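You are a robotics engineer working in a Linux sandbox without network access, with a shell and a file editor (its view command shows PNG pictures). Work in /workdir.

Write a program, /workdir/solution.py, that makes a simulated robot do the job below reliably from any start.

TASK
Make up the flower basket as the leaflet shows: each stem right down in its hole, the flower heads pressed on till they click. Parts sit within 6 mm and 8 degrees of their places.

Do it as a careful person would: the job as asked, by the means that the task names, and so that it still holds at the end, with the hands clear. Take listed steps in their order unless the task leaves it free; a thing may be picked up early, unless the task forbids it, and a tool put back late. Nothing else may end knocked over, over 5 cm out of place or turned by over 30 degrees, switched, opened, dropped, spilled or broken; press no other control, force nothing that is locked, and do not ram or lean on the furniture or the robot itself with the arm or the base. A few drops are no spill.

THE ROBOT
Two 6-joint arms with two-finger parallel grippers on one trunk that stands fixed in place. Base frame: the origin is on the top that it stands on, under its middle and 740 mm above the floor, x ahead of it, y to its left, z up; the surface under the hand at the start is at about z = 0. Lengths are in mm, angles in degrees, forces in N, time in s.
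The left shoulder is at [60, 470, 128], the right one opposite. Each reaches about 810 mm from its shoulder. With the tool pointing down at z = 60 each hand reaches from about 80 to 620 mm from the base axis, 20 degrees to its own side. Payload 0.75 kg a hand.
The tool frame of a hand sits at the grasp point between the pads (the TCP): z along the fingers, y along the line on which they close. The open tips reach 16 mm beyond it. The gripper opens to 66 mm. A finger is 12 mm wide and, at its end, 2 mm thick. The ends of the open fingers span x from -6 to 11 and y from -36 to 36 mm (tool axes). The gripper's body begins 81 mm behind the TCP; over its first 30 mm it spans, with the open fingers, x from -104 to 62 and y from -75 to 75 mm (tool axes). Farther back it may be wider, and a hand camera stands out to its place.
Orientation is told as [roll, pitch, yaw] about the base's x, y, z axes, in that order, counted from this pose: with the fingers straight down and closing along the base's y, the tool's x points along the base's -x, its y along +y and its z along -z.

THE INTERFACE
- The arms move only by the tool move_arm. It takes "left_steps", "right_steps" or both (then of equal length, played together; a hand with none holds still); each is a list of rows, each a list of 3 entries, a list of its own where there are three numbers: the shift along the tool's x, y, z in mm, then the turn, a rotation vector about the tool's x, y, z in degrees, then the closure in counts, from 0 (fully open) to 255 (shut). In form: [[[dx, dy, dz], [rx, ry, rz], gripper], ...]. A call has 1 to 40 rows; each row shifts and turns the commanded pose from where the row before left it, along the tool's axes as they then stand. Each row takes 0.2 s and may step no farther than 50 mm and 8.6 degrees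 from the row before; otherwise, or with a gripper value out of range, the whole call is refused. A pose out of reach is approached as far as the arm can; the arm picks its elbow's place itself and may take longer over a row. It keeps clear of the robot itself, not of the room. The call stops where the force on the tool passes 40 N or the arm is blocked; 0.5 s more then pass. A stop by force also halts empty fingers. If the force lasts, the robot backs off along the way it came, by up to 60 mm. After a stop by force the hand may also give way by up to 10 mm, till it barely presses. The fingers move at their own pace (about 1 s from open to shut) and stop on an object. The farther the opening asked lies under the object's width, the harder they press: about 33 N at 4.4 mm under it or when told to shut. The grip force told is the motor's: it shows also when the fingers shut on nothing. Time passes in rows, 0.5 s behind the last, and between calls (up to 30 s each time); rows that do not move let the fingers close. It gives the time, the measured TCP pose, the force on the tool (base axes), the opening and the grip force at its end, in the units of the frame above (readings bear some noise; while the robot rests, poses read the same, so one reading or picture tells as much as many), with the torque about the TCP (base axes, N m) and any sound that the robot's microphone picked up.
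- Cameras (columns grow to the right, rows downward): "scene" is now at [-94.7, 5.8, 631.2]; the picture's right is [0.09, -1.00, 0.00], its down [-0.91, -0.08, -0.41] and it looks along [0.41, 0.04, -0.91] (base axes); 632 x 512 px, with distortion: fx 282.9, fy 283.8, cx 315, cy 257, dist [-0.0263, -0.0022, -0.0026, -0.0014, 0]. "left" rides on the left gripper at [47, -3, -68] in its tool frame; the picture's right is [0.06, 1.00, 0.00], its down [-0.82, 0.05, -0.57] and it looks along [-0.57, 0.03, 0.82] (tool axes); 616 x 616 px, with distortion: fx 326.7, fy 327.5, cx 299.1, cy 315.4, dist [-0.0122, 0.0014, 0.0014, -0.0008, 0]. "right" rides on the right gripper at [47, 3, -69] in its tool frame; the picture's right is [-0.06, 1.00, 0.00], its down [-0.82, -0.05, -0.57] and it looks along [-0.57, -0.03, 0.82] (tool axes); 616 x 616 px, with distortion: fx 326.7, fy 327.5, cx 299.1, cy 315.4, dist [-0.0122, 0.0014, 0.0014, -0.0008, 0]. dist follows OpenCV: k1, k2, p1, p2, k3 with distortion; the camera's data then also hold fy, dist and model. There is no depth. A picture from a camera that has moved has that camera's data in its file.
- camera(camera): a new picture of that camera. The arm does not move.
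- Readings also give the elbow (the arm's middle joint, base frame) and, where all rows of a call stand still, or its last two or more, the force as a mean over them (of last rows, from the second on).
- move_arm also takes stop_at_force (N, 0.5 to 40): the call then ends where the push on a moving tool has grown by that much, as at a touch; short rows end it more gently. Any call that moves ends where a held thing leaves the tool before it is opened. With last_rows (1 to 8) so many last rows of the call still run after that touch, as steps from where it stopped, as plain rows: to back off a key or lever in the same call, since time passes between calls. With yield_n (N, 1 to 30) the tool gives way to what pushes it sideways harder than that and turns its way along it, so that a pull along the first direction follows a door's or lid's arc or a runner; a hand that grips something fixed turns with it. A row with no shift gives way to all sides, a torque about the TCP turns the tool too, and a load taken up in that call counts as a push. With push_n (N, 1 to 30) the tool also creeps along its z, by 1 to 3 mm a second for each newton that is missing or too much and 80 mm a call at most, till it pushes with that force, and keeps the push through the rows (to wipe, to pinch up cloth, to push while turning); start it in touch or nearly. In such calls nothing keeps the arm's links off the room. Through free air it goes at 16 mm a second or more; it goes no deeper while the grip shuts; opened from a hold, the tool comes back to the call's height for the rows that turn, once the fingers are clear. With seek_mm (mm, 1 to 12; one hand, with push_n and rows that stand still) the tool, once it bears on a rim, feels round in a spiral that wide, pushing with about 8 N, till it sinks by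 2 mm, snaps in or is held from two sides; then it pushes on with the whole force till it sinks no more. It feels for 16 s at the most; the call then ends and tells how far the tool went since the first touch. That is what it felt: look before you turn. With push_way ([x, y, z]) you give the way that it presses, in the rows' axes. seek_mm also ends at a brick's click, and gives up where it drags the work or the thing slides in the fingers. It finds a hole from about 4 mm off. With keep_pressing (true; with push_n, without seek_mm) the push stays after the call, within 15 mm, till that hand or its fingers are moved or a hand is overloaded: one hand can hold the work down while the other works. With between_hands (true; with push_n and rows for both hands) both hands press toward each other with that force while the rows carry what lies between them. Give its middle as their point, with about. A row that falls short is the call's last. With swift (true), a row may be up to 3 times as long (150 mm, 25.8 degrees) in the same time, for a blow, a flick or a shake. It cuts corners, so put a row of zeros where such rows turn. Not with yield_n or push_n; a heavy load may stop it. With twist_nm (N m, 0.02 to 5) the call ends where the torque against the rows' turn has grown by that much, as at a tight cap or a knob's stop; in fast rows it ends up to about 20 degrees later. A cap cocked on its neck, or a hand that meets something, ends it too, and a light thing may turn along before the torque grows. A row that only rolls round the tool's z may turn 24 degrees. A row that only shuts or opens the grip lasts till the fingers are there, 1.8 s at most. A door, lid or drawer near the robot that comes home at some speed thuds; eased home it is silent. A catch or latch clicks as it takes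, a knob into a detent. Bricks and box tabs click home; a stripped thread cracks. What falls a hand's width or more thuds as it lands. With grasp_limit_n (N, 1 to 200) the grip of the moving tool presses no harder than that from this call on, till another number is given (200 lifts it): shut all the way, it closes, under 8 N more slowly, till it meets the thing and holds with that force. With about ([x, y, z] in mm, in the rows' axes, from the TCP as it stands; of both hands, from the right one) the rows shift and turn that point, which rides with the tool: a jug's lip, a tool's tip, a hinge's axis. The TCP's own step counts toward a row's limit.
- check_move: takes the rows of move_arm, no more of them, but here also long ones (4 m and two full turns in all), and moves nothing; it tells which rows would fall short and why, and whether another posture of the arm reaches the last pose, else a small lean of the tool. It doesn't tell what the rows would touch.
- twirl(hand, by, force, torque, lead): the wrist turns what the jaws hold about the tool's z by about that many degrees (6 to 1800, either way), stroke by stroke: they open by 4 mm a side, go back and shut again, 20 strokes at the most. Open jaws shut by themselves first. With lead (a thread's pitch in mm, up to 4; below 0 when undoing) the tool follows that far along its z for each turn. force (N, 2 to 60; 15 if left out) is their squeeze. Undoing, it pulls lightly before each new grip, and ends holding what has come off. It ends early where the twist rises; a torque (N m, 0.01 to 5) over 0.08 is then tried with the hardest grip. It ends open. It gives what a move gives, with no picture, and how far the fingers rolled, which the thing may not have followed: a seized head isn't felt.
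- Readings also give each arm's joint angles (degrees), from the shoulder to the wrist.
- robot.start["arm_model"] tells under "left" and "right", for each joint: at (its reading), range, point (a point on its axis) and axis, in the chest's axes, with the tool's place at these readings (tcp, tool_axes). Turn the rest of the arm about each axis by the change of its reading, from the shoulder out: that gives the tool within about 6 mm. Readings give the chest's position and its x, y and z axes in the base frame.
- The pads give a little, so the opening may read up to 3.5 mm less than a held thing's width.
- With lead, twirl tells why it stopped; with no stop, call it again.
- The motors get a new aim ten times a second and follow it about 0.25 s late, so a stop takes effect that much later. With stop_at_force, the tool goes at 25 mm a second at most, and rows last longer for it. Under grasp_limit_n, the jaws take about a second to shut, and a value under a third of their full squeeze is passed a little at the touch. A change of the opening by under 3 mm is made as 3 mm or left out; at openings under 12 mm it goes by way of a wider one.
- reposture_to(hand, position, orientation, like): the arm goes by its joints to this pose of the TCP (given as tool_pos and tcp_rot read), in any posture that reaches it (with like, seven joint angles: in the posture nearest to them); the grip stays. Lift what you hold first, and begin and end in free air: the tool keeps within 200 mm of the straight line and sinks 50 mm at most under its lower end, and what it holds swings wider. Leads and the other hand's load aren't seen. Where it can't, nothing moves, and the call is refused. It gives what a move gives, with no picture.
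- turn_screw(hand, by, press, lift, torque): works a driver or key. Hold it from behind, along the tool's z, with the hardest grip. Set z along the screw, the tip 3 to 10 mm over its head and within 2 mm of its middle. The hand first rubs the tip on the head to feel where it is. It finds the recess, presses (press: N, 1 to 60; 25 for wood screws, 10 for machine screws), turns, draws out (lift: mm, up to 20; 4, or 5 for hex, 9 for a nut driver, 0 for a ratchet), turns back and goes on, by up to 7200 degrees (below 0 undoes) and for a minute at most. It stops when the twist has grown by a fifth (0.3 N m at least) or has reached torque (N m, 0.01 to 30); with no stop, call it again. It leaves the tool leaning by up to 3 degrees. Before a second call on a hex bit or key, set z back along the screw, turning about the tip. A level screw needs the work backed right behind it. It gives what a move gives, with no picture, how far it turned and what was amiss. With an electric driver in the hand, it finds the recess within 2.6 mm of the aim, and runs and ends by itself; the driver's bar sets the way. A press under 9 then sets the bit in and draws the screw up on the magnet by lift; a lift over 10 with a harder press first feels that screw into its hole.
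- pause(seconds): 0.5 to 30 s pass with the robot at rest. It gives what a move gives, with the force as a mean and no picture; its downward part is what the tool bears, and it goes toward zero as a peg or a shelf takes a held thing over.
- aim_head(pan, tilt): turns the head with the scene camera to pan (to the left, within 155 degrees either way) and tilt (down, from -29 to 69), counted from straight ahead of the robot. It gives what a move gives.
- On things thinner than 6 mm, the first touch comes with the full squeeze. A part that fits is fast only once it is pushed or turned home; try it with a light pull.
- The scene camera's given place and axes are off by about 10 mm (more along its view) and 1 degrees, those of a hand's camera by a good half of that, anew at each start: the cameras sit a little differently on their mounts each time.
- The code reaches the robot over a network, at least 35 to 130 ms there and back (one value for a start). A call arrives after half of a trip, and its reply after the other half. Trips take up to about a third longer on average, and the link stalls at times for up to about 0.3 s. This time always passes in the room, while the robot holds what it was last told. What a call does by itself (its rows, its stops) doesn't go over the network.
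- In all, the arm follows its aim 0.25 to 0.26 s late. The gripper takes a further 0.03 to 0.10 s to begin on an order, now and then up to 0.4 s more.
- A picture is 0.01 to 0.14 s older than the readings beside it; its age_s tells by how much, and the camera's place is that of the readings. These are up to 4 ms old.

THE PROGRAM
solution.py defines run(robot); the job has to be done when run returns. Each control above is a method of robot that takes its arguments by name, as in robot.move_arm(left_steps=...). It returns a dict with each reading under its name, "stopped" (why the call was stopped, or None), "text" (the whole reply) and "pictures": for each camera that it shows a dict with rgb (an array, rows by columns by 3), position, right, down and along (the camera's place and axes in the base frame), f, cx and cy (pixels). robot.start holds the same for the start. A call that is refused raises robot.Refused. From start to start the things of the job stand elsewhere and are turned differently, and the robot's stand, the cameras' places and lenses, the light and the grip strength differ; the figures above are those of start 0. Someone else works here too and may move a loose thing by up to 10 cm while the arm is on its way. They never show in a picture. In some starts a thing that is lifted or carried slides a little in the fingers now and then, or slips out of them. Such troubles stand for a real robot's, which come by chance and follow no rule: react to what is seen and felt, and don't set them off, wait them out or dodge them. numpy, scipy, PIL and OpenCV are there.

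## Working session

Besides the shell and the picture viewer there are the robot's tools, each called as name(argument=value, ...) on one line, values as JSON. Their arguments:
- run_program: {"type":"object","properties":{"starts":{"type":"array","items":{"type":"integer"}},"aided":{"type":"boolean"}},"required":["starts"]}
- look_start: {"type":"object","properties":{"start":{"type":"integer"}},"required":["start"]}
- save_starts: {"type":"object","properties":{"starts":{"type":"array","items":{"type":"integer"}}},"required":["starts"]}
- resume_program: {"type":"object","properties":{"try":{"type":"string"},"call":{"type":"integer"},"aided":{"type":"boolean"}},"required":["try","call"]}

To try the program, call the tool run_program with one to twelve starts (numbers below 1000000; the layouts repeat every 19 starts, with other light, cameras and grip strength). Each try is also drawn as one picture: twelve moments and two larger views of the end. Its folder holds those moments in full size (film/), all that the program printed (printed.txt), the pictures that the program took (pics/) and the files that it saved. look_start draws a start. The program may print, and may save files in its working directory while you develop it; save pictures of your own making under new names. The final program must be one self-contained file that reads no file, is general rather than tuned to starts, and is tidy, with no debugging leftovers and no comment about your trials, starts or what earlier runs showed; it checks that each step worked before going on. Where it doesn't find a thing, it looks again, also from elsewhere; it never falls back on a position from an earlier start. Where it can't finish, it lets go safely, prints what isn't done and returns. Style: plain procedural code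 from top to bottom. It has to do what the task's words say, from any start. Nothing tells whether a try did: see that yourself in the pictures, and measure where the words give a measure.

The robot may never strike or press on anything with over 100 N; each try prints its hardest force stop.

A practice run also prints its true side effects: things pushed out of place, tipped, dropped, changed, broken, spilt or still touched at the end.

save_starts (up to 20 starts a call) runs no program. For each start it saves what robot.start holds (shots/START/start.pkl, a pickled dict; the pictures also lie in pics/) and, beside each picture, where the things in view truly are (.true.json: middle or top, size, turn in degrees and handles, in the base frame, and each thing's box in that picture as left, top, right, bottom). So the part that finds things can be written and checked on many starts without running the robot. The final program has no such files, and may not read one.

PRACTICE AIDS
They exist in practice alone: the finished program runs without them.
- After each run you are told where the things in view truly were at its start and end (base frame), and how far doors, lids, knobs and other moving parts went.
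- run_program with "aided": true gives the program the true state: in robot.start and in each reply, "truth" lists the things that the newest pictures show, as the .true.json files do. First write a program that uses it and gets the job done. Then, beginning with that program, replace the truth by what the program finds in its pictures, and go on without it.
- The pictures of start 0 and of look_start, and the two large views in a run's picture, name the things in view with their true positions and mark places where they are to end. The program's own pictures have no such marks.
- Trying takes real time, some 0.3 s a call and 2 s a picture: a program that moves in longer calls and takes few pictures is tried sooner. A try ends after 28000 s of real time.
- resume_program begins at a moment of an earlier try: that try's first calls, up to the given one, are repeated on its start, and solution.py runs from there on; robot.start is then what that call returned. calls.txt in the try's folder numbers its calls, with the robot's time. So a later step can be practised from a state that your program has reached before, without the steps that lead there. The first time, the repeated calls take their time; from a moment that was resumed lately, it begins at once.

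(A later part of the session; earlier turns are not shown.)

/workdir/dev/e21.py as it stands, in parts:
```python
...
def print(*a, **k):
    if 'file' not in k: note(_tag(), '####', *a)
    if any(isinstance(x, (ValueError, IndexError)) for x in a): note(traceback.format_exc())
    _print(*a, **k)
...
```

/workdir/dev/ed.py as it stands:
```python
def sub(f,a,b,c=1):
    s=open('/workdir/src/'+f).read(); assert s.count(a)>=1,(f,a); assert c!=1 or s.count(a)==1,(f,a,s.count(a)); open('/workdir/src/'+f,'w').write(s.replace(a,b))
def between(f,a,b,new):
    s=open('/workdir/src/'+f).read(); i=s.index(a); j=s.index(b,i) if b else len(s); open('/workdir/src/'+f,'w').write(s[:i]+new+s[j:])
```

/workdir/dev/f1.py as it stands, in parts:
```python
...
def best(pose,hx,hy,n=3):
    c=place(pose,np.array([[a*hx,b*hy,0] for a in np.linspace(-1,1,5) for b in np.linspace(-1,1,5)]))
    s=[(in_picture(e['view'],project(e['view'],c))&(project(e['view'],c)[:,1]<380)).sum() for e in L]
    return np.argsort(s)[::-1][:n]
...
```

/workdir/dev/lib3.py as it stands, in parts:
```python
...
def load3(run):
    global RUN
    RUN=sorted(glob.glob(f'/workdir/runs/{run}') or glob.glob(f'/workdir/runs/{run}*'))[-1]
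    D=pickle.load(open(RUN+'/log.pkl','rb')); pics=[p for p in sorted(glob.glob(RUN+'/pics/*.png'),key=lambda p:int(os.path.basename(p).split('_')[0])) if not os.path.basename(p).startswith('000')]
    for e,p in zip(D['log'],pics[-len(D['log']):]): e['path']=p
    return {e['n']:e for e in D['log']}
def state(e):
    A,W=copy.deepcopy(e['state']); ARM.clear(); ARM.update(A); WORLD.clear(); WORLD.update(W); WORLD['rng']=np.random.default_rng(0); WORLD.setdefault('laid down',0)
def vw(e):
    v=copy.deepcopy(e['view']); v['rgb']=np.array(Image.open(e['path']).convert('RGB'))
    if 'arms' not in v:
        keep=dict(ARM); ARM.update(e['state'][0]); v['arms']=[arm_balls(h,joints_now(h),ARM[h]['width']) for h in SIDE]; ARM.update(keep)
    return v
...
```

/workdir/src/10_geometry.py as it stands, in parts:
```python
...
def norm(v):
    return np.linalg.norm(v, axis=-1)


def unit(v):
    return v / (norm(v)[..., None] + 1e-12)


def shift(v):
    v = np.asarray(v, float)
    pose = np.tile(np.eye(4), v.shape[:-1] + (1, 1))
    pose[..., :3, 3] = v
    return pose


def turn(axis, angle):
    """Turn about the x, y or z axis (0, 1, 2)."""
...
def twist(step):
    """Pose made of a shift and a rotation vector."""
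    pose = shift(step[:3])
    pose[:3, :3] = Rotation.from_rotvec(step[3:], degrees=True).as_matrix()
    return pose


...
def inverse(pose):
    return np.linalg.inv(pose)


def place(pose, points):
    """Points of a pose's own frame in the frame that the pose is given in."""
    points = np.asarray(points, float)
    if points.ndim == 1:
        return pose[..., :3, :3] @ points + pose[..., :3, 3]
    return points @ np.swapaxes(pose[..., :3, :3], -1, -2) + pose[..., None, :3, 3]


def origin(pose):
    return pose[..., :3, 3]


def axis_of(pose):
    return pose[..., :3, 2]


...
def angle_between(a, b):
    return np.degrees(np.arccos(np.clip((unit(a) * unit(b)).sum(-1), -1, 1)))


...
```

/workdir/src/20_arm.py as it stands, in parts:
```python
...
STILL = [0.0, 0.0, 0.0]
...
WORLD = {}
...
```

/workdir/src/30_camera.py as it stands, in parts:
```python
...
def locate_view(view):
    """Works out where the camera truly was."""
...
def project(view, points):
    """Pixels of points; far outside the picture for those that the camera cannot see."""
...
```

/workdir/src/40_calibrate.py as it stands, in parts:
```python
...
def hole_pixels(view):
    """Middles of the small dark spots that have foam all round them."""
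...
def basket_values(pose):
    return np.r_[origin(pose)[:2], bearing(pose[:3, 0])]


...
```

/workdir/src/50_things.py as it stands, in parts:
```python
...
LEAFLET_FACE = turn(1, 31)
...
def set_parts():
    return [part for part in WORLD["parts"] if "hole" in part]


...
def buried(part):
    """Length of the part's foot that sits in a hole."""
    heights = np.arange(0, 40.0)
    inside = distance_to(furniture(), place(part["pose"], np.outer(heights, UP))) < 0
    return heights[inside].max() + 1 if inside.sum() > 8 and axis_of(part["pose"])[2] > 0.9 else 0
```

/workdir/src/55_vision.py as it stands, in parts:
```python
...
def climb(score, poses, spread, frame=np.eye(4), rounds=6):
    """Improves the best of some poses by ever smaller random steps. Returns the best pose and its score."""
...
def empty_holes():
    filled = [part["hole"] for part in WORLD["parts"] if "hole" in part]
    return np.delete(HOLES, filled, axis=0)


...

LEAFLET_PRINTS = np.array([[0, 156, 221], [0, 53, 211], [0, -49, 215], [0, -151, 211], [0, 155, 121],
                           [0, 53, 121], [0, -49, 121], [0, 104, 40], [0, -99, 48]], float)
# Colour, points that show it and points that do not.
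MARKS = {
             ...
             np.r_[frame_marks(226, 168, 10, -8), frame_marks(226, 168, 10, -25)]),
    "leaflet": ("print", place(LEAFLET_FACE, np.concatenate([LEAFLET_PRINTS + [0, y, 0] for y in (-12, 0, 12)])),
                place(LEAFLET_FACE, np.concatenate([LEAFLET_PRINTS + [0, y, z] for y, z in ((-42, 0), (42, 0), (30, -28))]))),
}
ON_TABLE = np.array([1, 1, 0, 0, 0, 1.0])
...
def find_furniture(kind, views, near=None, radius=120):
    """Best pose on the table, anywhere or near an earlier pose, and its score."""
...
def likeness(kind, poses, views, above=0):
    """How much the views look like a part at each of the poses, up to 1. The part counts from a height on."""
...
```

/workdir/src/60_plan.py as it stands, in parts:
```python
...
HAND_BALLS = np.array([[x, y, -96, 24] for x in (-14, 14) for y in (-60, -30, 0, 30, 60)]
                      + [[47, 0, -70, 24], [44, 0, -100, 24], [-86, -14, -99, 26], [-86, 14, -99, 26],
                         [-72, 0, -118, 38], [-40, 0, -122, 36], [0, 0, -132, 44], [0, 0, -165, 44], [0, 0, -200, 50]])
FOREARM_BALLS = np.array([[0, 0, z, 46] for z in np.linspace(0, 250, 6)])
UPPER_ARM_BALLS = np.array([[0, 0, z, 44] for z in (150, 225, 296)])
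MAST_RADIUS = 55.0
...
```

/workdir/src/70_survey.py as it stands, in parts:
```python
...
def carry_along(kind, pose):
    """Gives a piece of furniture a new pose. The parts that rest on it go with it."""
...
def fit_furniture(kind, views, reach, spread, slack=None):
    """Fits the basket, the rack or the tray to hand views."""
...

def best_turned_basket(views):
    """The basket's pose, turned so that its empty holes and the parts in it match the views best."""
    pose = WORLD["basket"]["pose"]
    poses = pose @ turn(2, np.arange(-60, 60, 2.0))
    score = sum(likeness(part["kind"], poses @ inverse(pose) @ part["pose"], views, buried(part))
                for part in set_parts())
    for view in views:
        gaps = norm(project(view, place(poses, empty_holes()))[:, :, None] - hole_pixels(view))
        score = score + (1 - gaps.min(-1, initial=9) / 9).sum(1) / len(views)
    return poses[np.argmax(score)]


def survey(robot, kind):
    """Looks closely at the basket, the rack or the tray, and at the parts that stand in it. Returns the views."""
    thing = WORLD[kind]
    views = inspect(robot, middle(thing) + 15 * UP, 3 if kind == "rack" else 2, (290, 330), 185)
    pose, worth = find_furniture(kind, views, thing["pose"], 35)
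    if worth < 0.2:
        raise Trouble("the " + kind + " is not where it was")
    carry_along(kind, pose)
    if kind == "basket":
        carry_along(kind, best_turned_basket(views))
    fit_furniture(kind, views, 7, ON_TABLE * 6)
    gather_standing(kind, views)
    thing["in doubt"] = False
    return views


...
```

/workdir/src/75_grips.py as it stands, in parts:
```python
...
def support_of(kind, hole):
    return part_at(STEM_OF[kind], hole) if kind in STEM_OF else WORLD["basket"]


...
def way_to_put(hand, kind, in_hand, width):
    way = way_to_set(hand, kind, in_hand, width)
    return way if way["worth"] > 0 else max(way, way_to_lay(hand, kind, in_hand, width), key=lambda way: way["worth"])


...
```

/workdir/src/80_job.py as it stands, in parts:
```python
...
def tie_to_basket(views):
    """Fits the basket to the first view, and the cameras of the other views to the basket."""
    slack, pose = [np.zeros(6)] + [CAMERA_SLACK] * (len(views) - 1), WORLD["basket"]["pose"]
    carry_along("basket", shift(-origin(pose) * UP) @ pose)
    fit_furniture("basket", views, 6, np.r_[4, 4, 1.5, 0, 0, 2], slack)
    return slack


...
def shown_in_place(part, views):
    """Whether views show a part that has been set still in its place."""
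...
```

```bash
cd /workdir && cat > /tmp/ed2.py <<'E'
exec(open('/workdir/dev/ed.py').read())
between('70_survey.py','''def best_turned_basket''','''def survey(robot''','''def match_basket(views):
    """The basket's pose, turned so that its empty holes and the parts in it match the views best."""
    pose, spots = WORLD["basket"]["pose"], [hole_pixels(view) for view in views]

    def score(poses):
        total = sum(likeness(part["kind"], poses @ inverse(pose) @ part["pose"], views, buried(part))
                    for part in set_parts())
        for view, pixels in zip(views, spots):
            gaps = norm(project(view, place(poses, empty_holes()))[:, :, None] - pixels)
            total = total + (1 - gaps.min(-1, initial=9) / 9).sum(1) / len(views)
        return total

    return climb(score, pose @ turn(2, np.arange(-60, 60, 3.0)), ON_TABLE * 3, rounds=4)[0]


''')
sub('70_survey.py','best_turned_basket(views))','match_basket(views))')
E
python /tmp/ed2.py; cat > /tmp/t4.py <<'E'
exec(open('/workdir/dev/lib3.py').read())
rng=np.random.default_rng(0)
for r in sorted(glob.glob('/workdir/runs/02[68]_*')):
    L=load3(r.split('/')[-1]); ns=sorted(L)
    for i,n in enumerate(ns[:-2]):
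        e=L[n]
        if e['stack'][-1]=='inspect' and L[ns[i-1]]['stack'][-1]!='inspect' and ('check_basket' in e['stack'][-3:]):
            V=[vw(L[m]) for m in ns[i:i+3]]
            res=[]
            for k in range(3):
                state(L[ns[min(i+2,len(ns)-1)]]); b=WORLD['basket']['pose']
                if k:
                    carry_along('basket',b@twist(np.r_[rng.normal(0,8,2),0,0,0,rng.uniform(-45,45)]))
                    pose,worth=find_furniture('basket',V[:2],WORLD['basket']['pose'],35); carry_along('basket',pose)
                    carry_along('basket',match_basket(V[:2])); e1=basket_values(inverse(b)@WORLD['basket']['pose']).round(1); fit_furniture('basket',V[:2],7,ON_TABLE*6)
                else: e1=None
                W=[locate_view(dict(v)) for v in V]
                tie_to_basket(W); bearers = [support_of(part["kind"], part["hole"]) for part in set_parts()]
                res.append((e1,basket_values(inverse(b)@WORLD['basket']['pose']).round(1),sum(not shown_in_place(p,W) for p in set_parts() if all(p is not q for q in bearers))))
            print(r[-11:],n,len(set_parts()),res)
E
python /tmp/t4.py | sed 's/array//g'
```

```text
026_start20 597 16 [(None, ([-0.5, -1.6,  0. ]), 0), (([ 0.2, -0.5, -0.5]), ([-0.3, -2.4, -0.3]), 0), (([ 0.3, -0.5, -0.6]), ([-0.4, -2.4, -0.4]), 0)]
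026_start22 602 16 [(None, ([-0.4, -0.1, -0. ]), 0), (([-0. ,  2.1, -0.5]), ([-0.8, -0.1, -0.6]), 0), (([-0.1,  2. , -0.5]), ([-0.9, -0.1, -0.6]), 0)]
026_start23 651 16 [(None, ([2.3, 0.8, 0. ]), 0), (([ 2.7, -1. , -3.2]), ([ 3.6,  1.1, -3.2]), 0), (([ 2.6, -1.1, -2.9]), ([ 3.6,  1.1, -2.9]), 0)]
026_start25 608 16 [(None, ([ 1.8,  0.1, -0. ]), 0), (([1.1, 1.3, 1.2]), ([2.6, 0.5, 1.1]), 0), (([1.2, 1. , 1.1]), ([2.6, 0.4, 1.1]), 0)]
026_start29 572 16 [(None, ([-1.7,  0.7, -0. ]), 0), (([ 1.3,  0.1, -0.3]), ([-2.9,  0.7, -0.4]), 0), (([ 1.4, -0. , -0.3]), ([-2.9,  0.7, -0.4]), 0)]
026_start30 509 13 [(None, ([ 0.7, -0. , -0. ]), 0), (([ 1. ,  0.4, -0.1]), ([ 0.7, -0. , -0.1]), 0), (([ 1.1,  0.6, -0.1]), ([ 0.7, -0. , -0.1]), 0)]
026_start30 527 13 [(None, ([ 0.9, -0.4, -0. ]), 0), (([ 1.6,  0.7, -0.5]), ([ 0.9, -0.4, -0.5]), 0), (([ 1.7,  0.6, -0.9]), ([ 0.9, -0.4, -0.8]), 0)]
026_start30 626 16 [(None, ([1.1, 0.4, 0. ]), 0), (([-1.3,  1.6, -0.6]), ([ 1.4,  1.2, -0.6]), 0), (([-1.3,  1.6, -0.6]), ([ 1.4,  1.2, -0.6]), 0)]
026_start31 583 16 [(None, ([1.4, 0.3, 0. ]), 0), (([ 0.1,  2.1, -1. ]), ([ 3.,  1., -1.]), 0), (([ 0. ,  2. , -0.8]), ([ 3. ,  1. , -0.8]), 0)]
026_start33 633 16 [(None, ([-0.7,  0.8, -0. ]), 0), (([-0.7, -0.1, -0.7]), ([-1.5,  1.3, -0.8]), 0), (([-1. , -0. , -0.5]), ([-1.5,  1.3, -0.6]), 0)]
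026_start36 646 16 [(None, ([ 0.2, -0.4,  0. ]), 0), (([-2.1,  0.1, -0.2]), ([-0.2, -0.2, -0.2]), 0), (([-2. ,  0. , -0.3]), ([-0.1, -0.2, -0.2]), 0)]
026_start37 645 16 [(None, ([ 0.4,  0.6, -0. ]), 0), (([ 0.7, -1.5,  0.7]), ([0.6, 0.9, 0.6]), 0), (([ 0.7, -1.5,  0.6]), ([0.6, 0.9, 0.5]), 0)]
026_start40 593 16 [(None, ([-0.3,  0.2,  0. ]), 0), (([ 0.6,  0.9, -0.3]), ([-0.3,  0.2, -0.3]), 0), (([ 0.7,  0.8, -0.3]), ([-0.2,  0.2, -0.3]), 0)]
026_start46 635 16 [(None, ([ 2.2, -1.6, -0. ]), 0), (([-5.3, -3.3, -1.2]), ([ 0.8, -2.8, -1.1]), 0), (([-5.3, -3.9, -1.8]), ([ 0.8, -2.9, -1.8]), 0)]
028_start43 962 16 [(None, ([1.5, 0.3, 0. ]), 0), (([ 0.1, -1.3, -0.8]), ([ 1.8, -2.1, -0.8]), 0), (([ 0.4, -1.5, -1.1]), ([ 1.8, -2.2, -1. ]), 0)]
028_start45 685 16 [(None, ([-0.3, -0.1, -0. ]), 0), (([-0.2,  2.1, -0.1]), ([-0.5, -0.1, -0.1]), 0), (([-0.3,  2.1, -0. ]), ([-0.5, -0.1, -0. ]), 0)]
028_start47 704 16 [(None, ([-0.2,  1.2, -0. ]), 0), (([-0.5, -1.8, -0.2]), ([-0.7,  1.8, -0.3]), 0), (([-0.4, -1.7,  0.1]), ([-0.7,  1.7, -0. ]), 0)]
028_start57 732 16 [(None, ([-0.3, -0.3,  0. ]), 0), (([-0.2,  0.9,  0.4]), ([-0.5, -0.2,  0.5]), 0), (([0. , 0.9, 0.3]), ([-0.5, -0.2,  0.4]), 0)]
028_start59 662 16 [(None, ([-0.6,  1.6, -0. ]), 0), (([-0.7,  2.9, -0.4]), ([-0.9,  2.9, -0.4]), 0), (([-0.7,  2.8, -0.5]), ([-0.9,  2.9, -0.5]), 0)]
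028_start61 798 16 [(None, ([ 0.8,  0.8, -0. ]), 0), (([ 1.7, -2.1,  0.9]), ([1.1, 0.8, 0.7]), 0), (([ 1.6, -2.3,  1. ]), ([1.1, 0.8, 0.9]), 0)]
028_start63 725 16 [(None, ([-0.5,  0.1, -0. ]), 0), (([-1.3, -0.9, -0.5]), ([-0.6,  0.1, -0.5]), 0), (([-1.2, -0.7, -0.4]), ([-0.7,  0.1, -0.5]), 0)]
028_start66 750 16 [(None, ([-0.9, -1.1, -0. ]), 0), (([ 2.2, -2.5,  0.8]), ([-1.5, -3.9,  0.8]), 0), (([ 2.3, -2.6,  0.7]), ([-1.4, -4. ,  0.8]), 0)]
028_start71 757 16 [(None, ([ 0.1, -0.4,  0. ]), 0), (([ 1.1, -1.8, -0.3]), ([ 0.2, -1.4, -0.3]), 0), (([ 1.2, -1.9, -0.4]), ([ 0.3, -1.5, -0.4]), 0)]
028_start75 812 11 [(None, ([-0.5,  0.4, -0. ]), 3), (([-0.6, -0.3, -0.4]), ([-0.5,  0.4, -0.6]), 3), (([-0.5, -0.6, -0.4]), ([-0.5,  0.4, -0.5]), 3)]
```

```bash
cd /workdir && sed -i 's/np.arange(-60, 60, 3.0)), ON_TABLE/np.arange(-180, 180, 3.0)), ON_TABLE/' src/70_survey.py && awk 'length>120{print FILENAME":"FNR": "$0}' src/*.py; grep -n "hole_pixels" src/*.py; python -m pyflakes solution.py 2>&1 | head -3
```

```text
src/55_vision.py:233:                 place(LEAFLET_FACE, np.concatenate([LEAFLET_PRINTS + [0, y, z] for y, z in ((-42, 0), (42, 0), (30, -28))]))),
src/60_plan.py:38:     groups = [(tool, np.r_[finger, finger * [1, -1, 1, 1], HAND_BALLS]), (fore, FOREARM_BALLS), (upper, UPPER_ARM_BALLS)]
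src/60_plan.py:67:     room = np.min([z - floor, WORLD["walls"][0] - 10 - x, 2 * (y - radii - WORLD["walls"][1] - 6) + radii, np.hypot(x, y) - MAST_RADIUS,
src/60_plan.py:85:     if tips[:, 2].min() < min(tips[0, 2], tips[-1, 2]) - 40 or norm(tips - np.linspace(*tips[[0, -1]], count)).max() > 170:
src/60_plan.py:108:     strays = start + np.outer(rng.random(60), goal - start) + rng.normal([0, 0, -12, 0, 0, 0], [12, 12, 15, 15, 15, 15], (60, 6))
src/70_survey.py:147:     scene["pose"] = shift(np.mean([origin(thing["pose"]) - origin(thing["seen"]) for thing in known], 0)) @ scene["pose"]
src/75_grips.py:177:             worth = option["worth"] + way_to_put(option["hand"], kind, inverse(option["tool"]), option["width"])["worth"]
src/80_job.py:193:     righting = twist(np.r_[STILL, angle_between(axis_of(pose), axis_of(seat)) * unit(np.cross(axis_of(pose), axis_of(seat)))])
src/40_calibrate.py:18:def hole_pixels(view):
src/55_vision.py:146:            view["hole pixels"] = hole_pixels(view)
src/70_survey.py:83:            pixels = hole_pixels(view)
src/70_survey.py:115:    pose, spots = WORLD["basket"]["pose"], [hole_pixels(view) for view in views]
python3.13: No module named pyflakes
```

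```bash
cd /workdir && cat > /tmp/ed3.py <<'E'
exec(open('/workdir/dev/ed.py').read())
sub('55_vision.py','''    "leaflet": ("print", place(LEAFLET_FACE, np.concatenate([LEAFLET_PRINTS + [0, y, 0] for y in (-12, 0, 12)])),
                place(LEAFLET_FACE, np.concatenate([LEAFLET_PRINTS + [0, y, z] for y, z in ((-42, 0), (42, 0), (30, -28))]))),
''','''    "leaflet": ("print", print_marks((-12, 0), (0, 0), (12, 0)), print_marks((-42, 0), (42, 0), (30, -28))),
''')
sub('55_vision.py','''LEAFLET_PRINTS = np.array([[0, 156, 221], [0, 53, 211], [0, -49, 215], [0, -151, 211], [0, 155, 121],
                           [0, 53, 121], [0, -49, 121], [0, 104, 40], [0, -99, 48]], float)
''','''def print_marks(*offsets):
    """Points on the leaflet, at offsets from the middle of each of its drawings."""
    drawings = [(156, 221), (53, 211), (-49, 215), (-151, 211), (155, 121), (53, 121), (-49, 121), (104, 40), (-99, 48)]
    return place(LEAFLET_FACE, [[0, y + across, z + up] for across, up in offsets for y, z in drawings])


''')
sub('60_plan.py','''    groups = [(tool, np.r_[finger, finger * [1, -1, 1, 1], HAND_BALLS]), (fore, FOREARM_BALLS), (upper, UPPER_ARM_BALLS)]
''','''    groups = [(tool, np.r_[finger, finger * [1, -1, 1, 1], HAND_BALLS]),
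              (fore, FOREARM_BALLS), (upper, UPPER_ARM_BALLS)]
''')
sub('60_plan.py','''    room = np.min([z - floor, WORLD["walls"][0] - 10 - x, 2 * (y - radii - WORLD["walls"][1] - 6) + radii, np.hypot(x, y) - MAST_RADIUS,
''','''    ahead, right = WORLD["walls"]
    room = np.min([z - floor, ahead - 10 - x, 2 * (y - radii - right - 6) + radii, np.hypot(x, y) - MAST_RADIUS,
''')
sub('60_plan.py','''    if tips[:, 2].min() < min(tips[0, 2], tips[-1, 2]) - 40 or norm(tips - np.linspace(*tips[[0, -1]], count)).max() > 170:
''','''    chord = np.linspace(tips[0], tips[-1], count)
    if tips[:, 2].min() < chord[:, 2].min() - 40 or norm(tips - chord).max() > 170:
''')
sub('60_plan.py','''    strays = start + np.outer(rng.random(60), goal - start) + rng.normal([0, 0, -12, 0, 0, 0], [12, 12, 15, 15, 15, 15], (60, 6))
''','''    strays = start + np.outer(rng.random(60), goal - start)
    strays += rng.normal([0, 0, -12, 0, 0, 0], [12, 12, 15, 15, 15, 15], strays.shape)
''')
sub('70_survey.py','''    scene["pose"] = shift(np.mean([origin(thing["pose"]) - origin(thing["seen"]) for thing in known], 0)) @ scene["pose"]
''','''    offset = np.mean([origin(thing["pose"]) - origin(thing["seen"]) for thing in known], 0)
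    scene["pose"] = shift(offset) @ scene["pose"]
''')
sub('75_grips.py','''            worth = option["worth"] + way_to_put(option["hand"], kind, inverse(option["tool"]), option["width"])["worth"]
            if worth > total:
                best, total = option, worth
''','''            way = way_to_put(option["hand"], kind, inverse(option["tool"]), option["width"])
            if option["worth"] + way["worth"] > total:
                best, total = option, option["worth"] + way["worth"]
''')
sub('80_job.py','''    righting = twist(np.r_[STILL, angle_between(axis_of(pose), axis_of(seat)) * unit(np.cross(axis_of(pose), axis_of(seat)))])
''','''    axes = axis_of(pose), axis_of(seat)
    righting = twist(np.r_[STILL, angle_between(*axes) * unit(np.cross(*axes))])
''')
E
python /tmp/ed3.py; awk 'length>120{print FILENAME":"FNR": "$0}' src/*.py; grep -n LEAFLET_PRINTS src/*.py; dev/build.sh e21
python - <<'E'
print([(s,s%19) for s in (77,80,82,84,86,90,93,94,97,100,105,107)])
E
```

```text
[(77, 1), (80, 4), (82, 6), (84, 8), (86, 10), (90, 14), (93, 17), (94, 18), (97, 2), (100, 5), (105, 10), (107, 12)]
```

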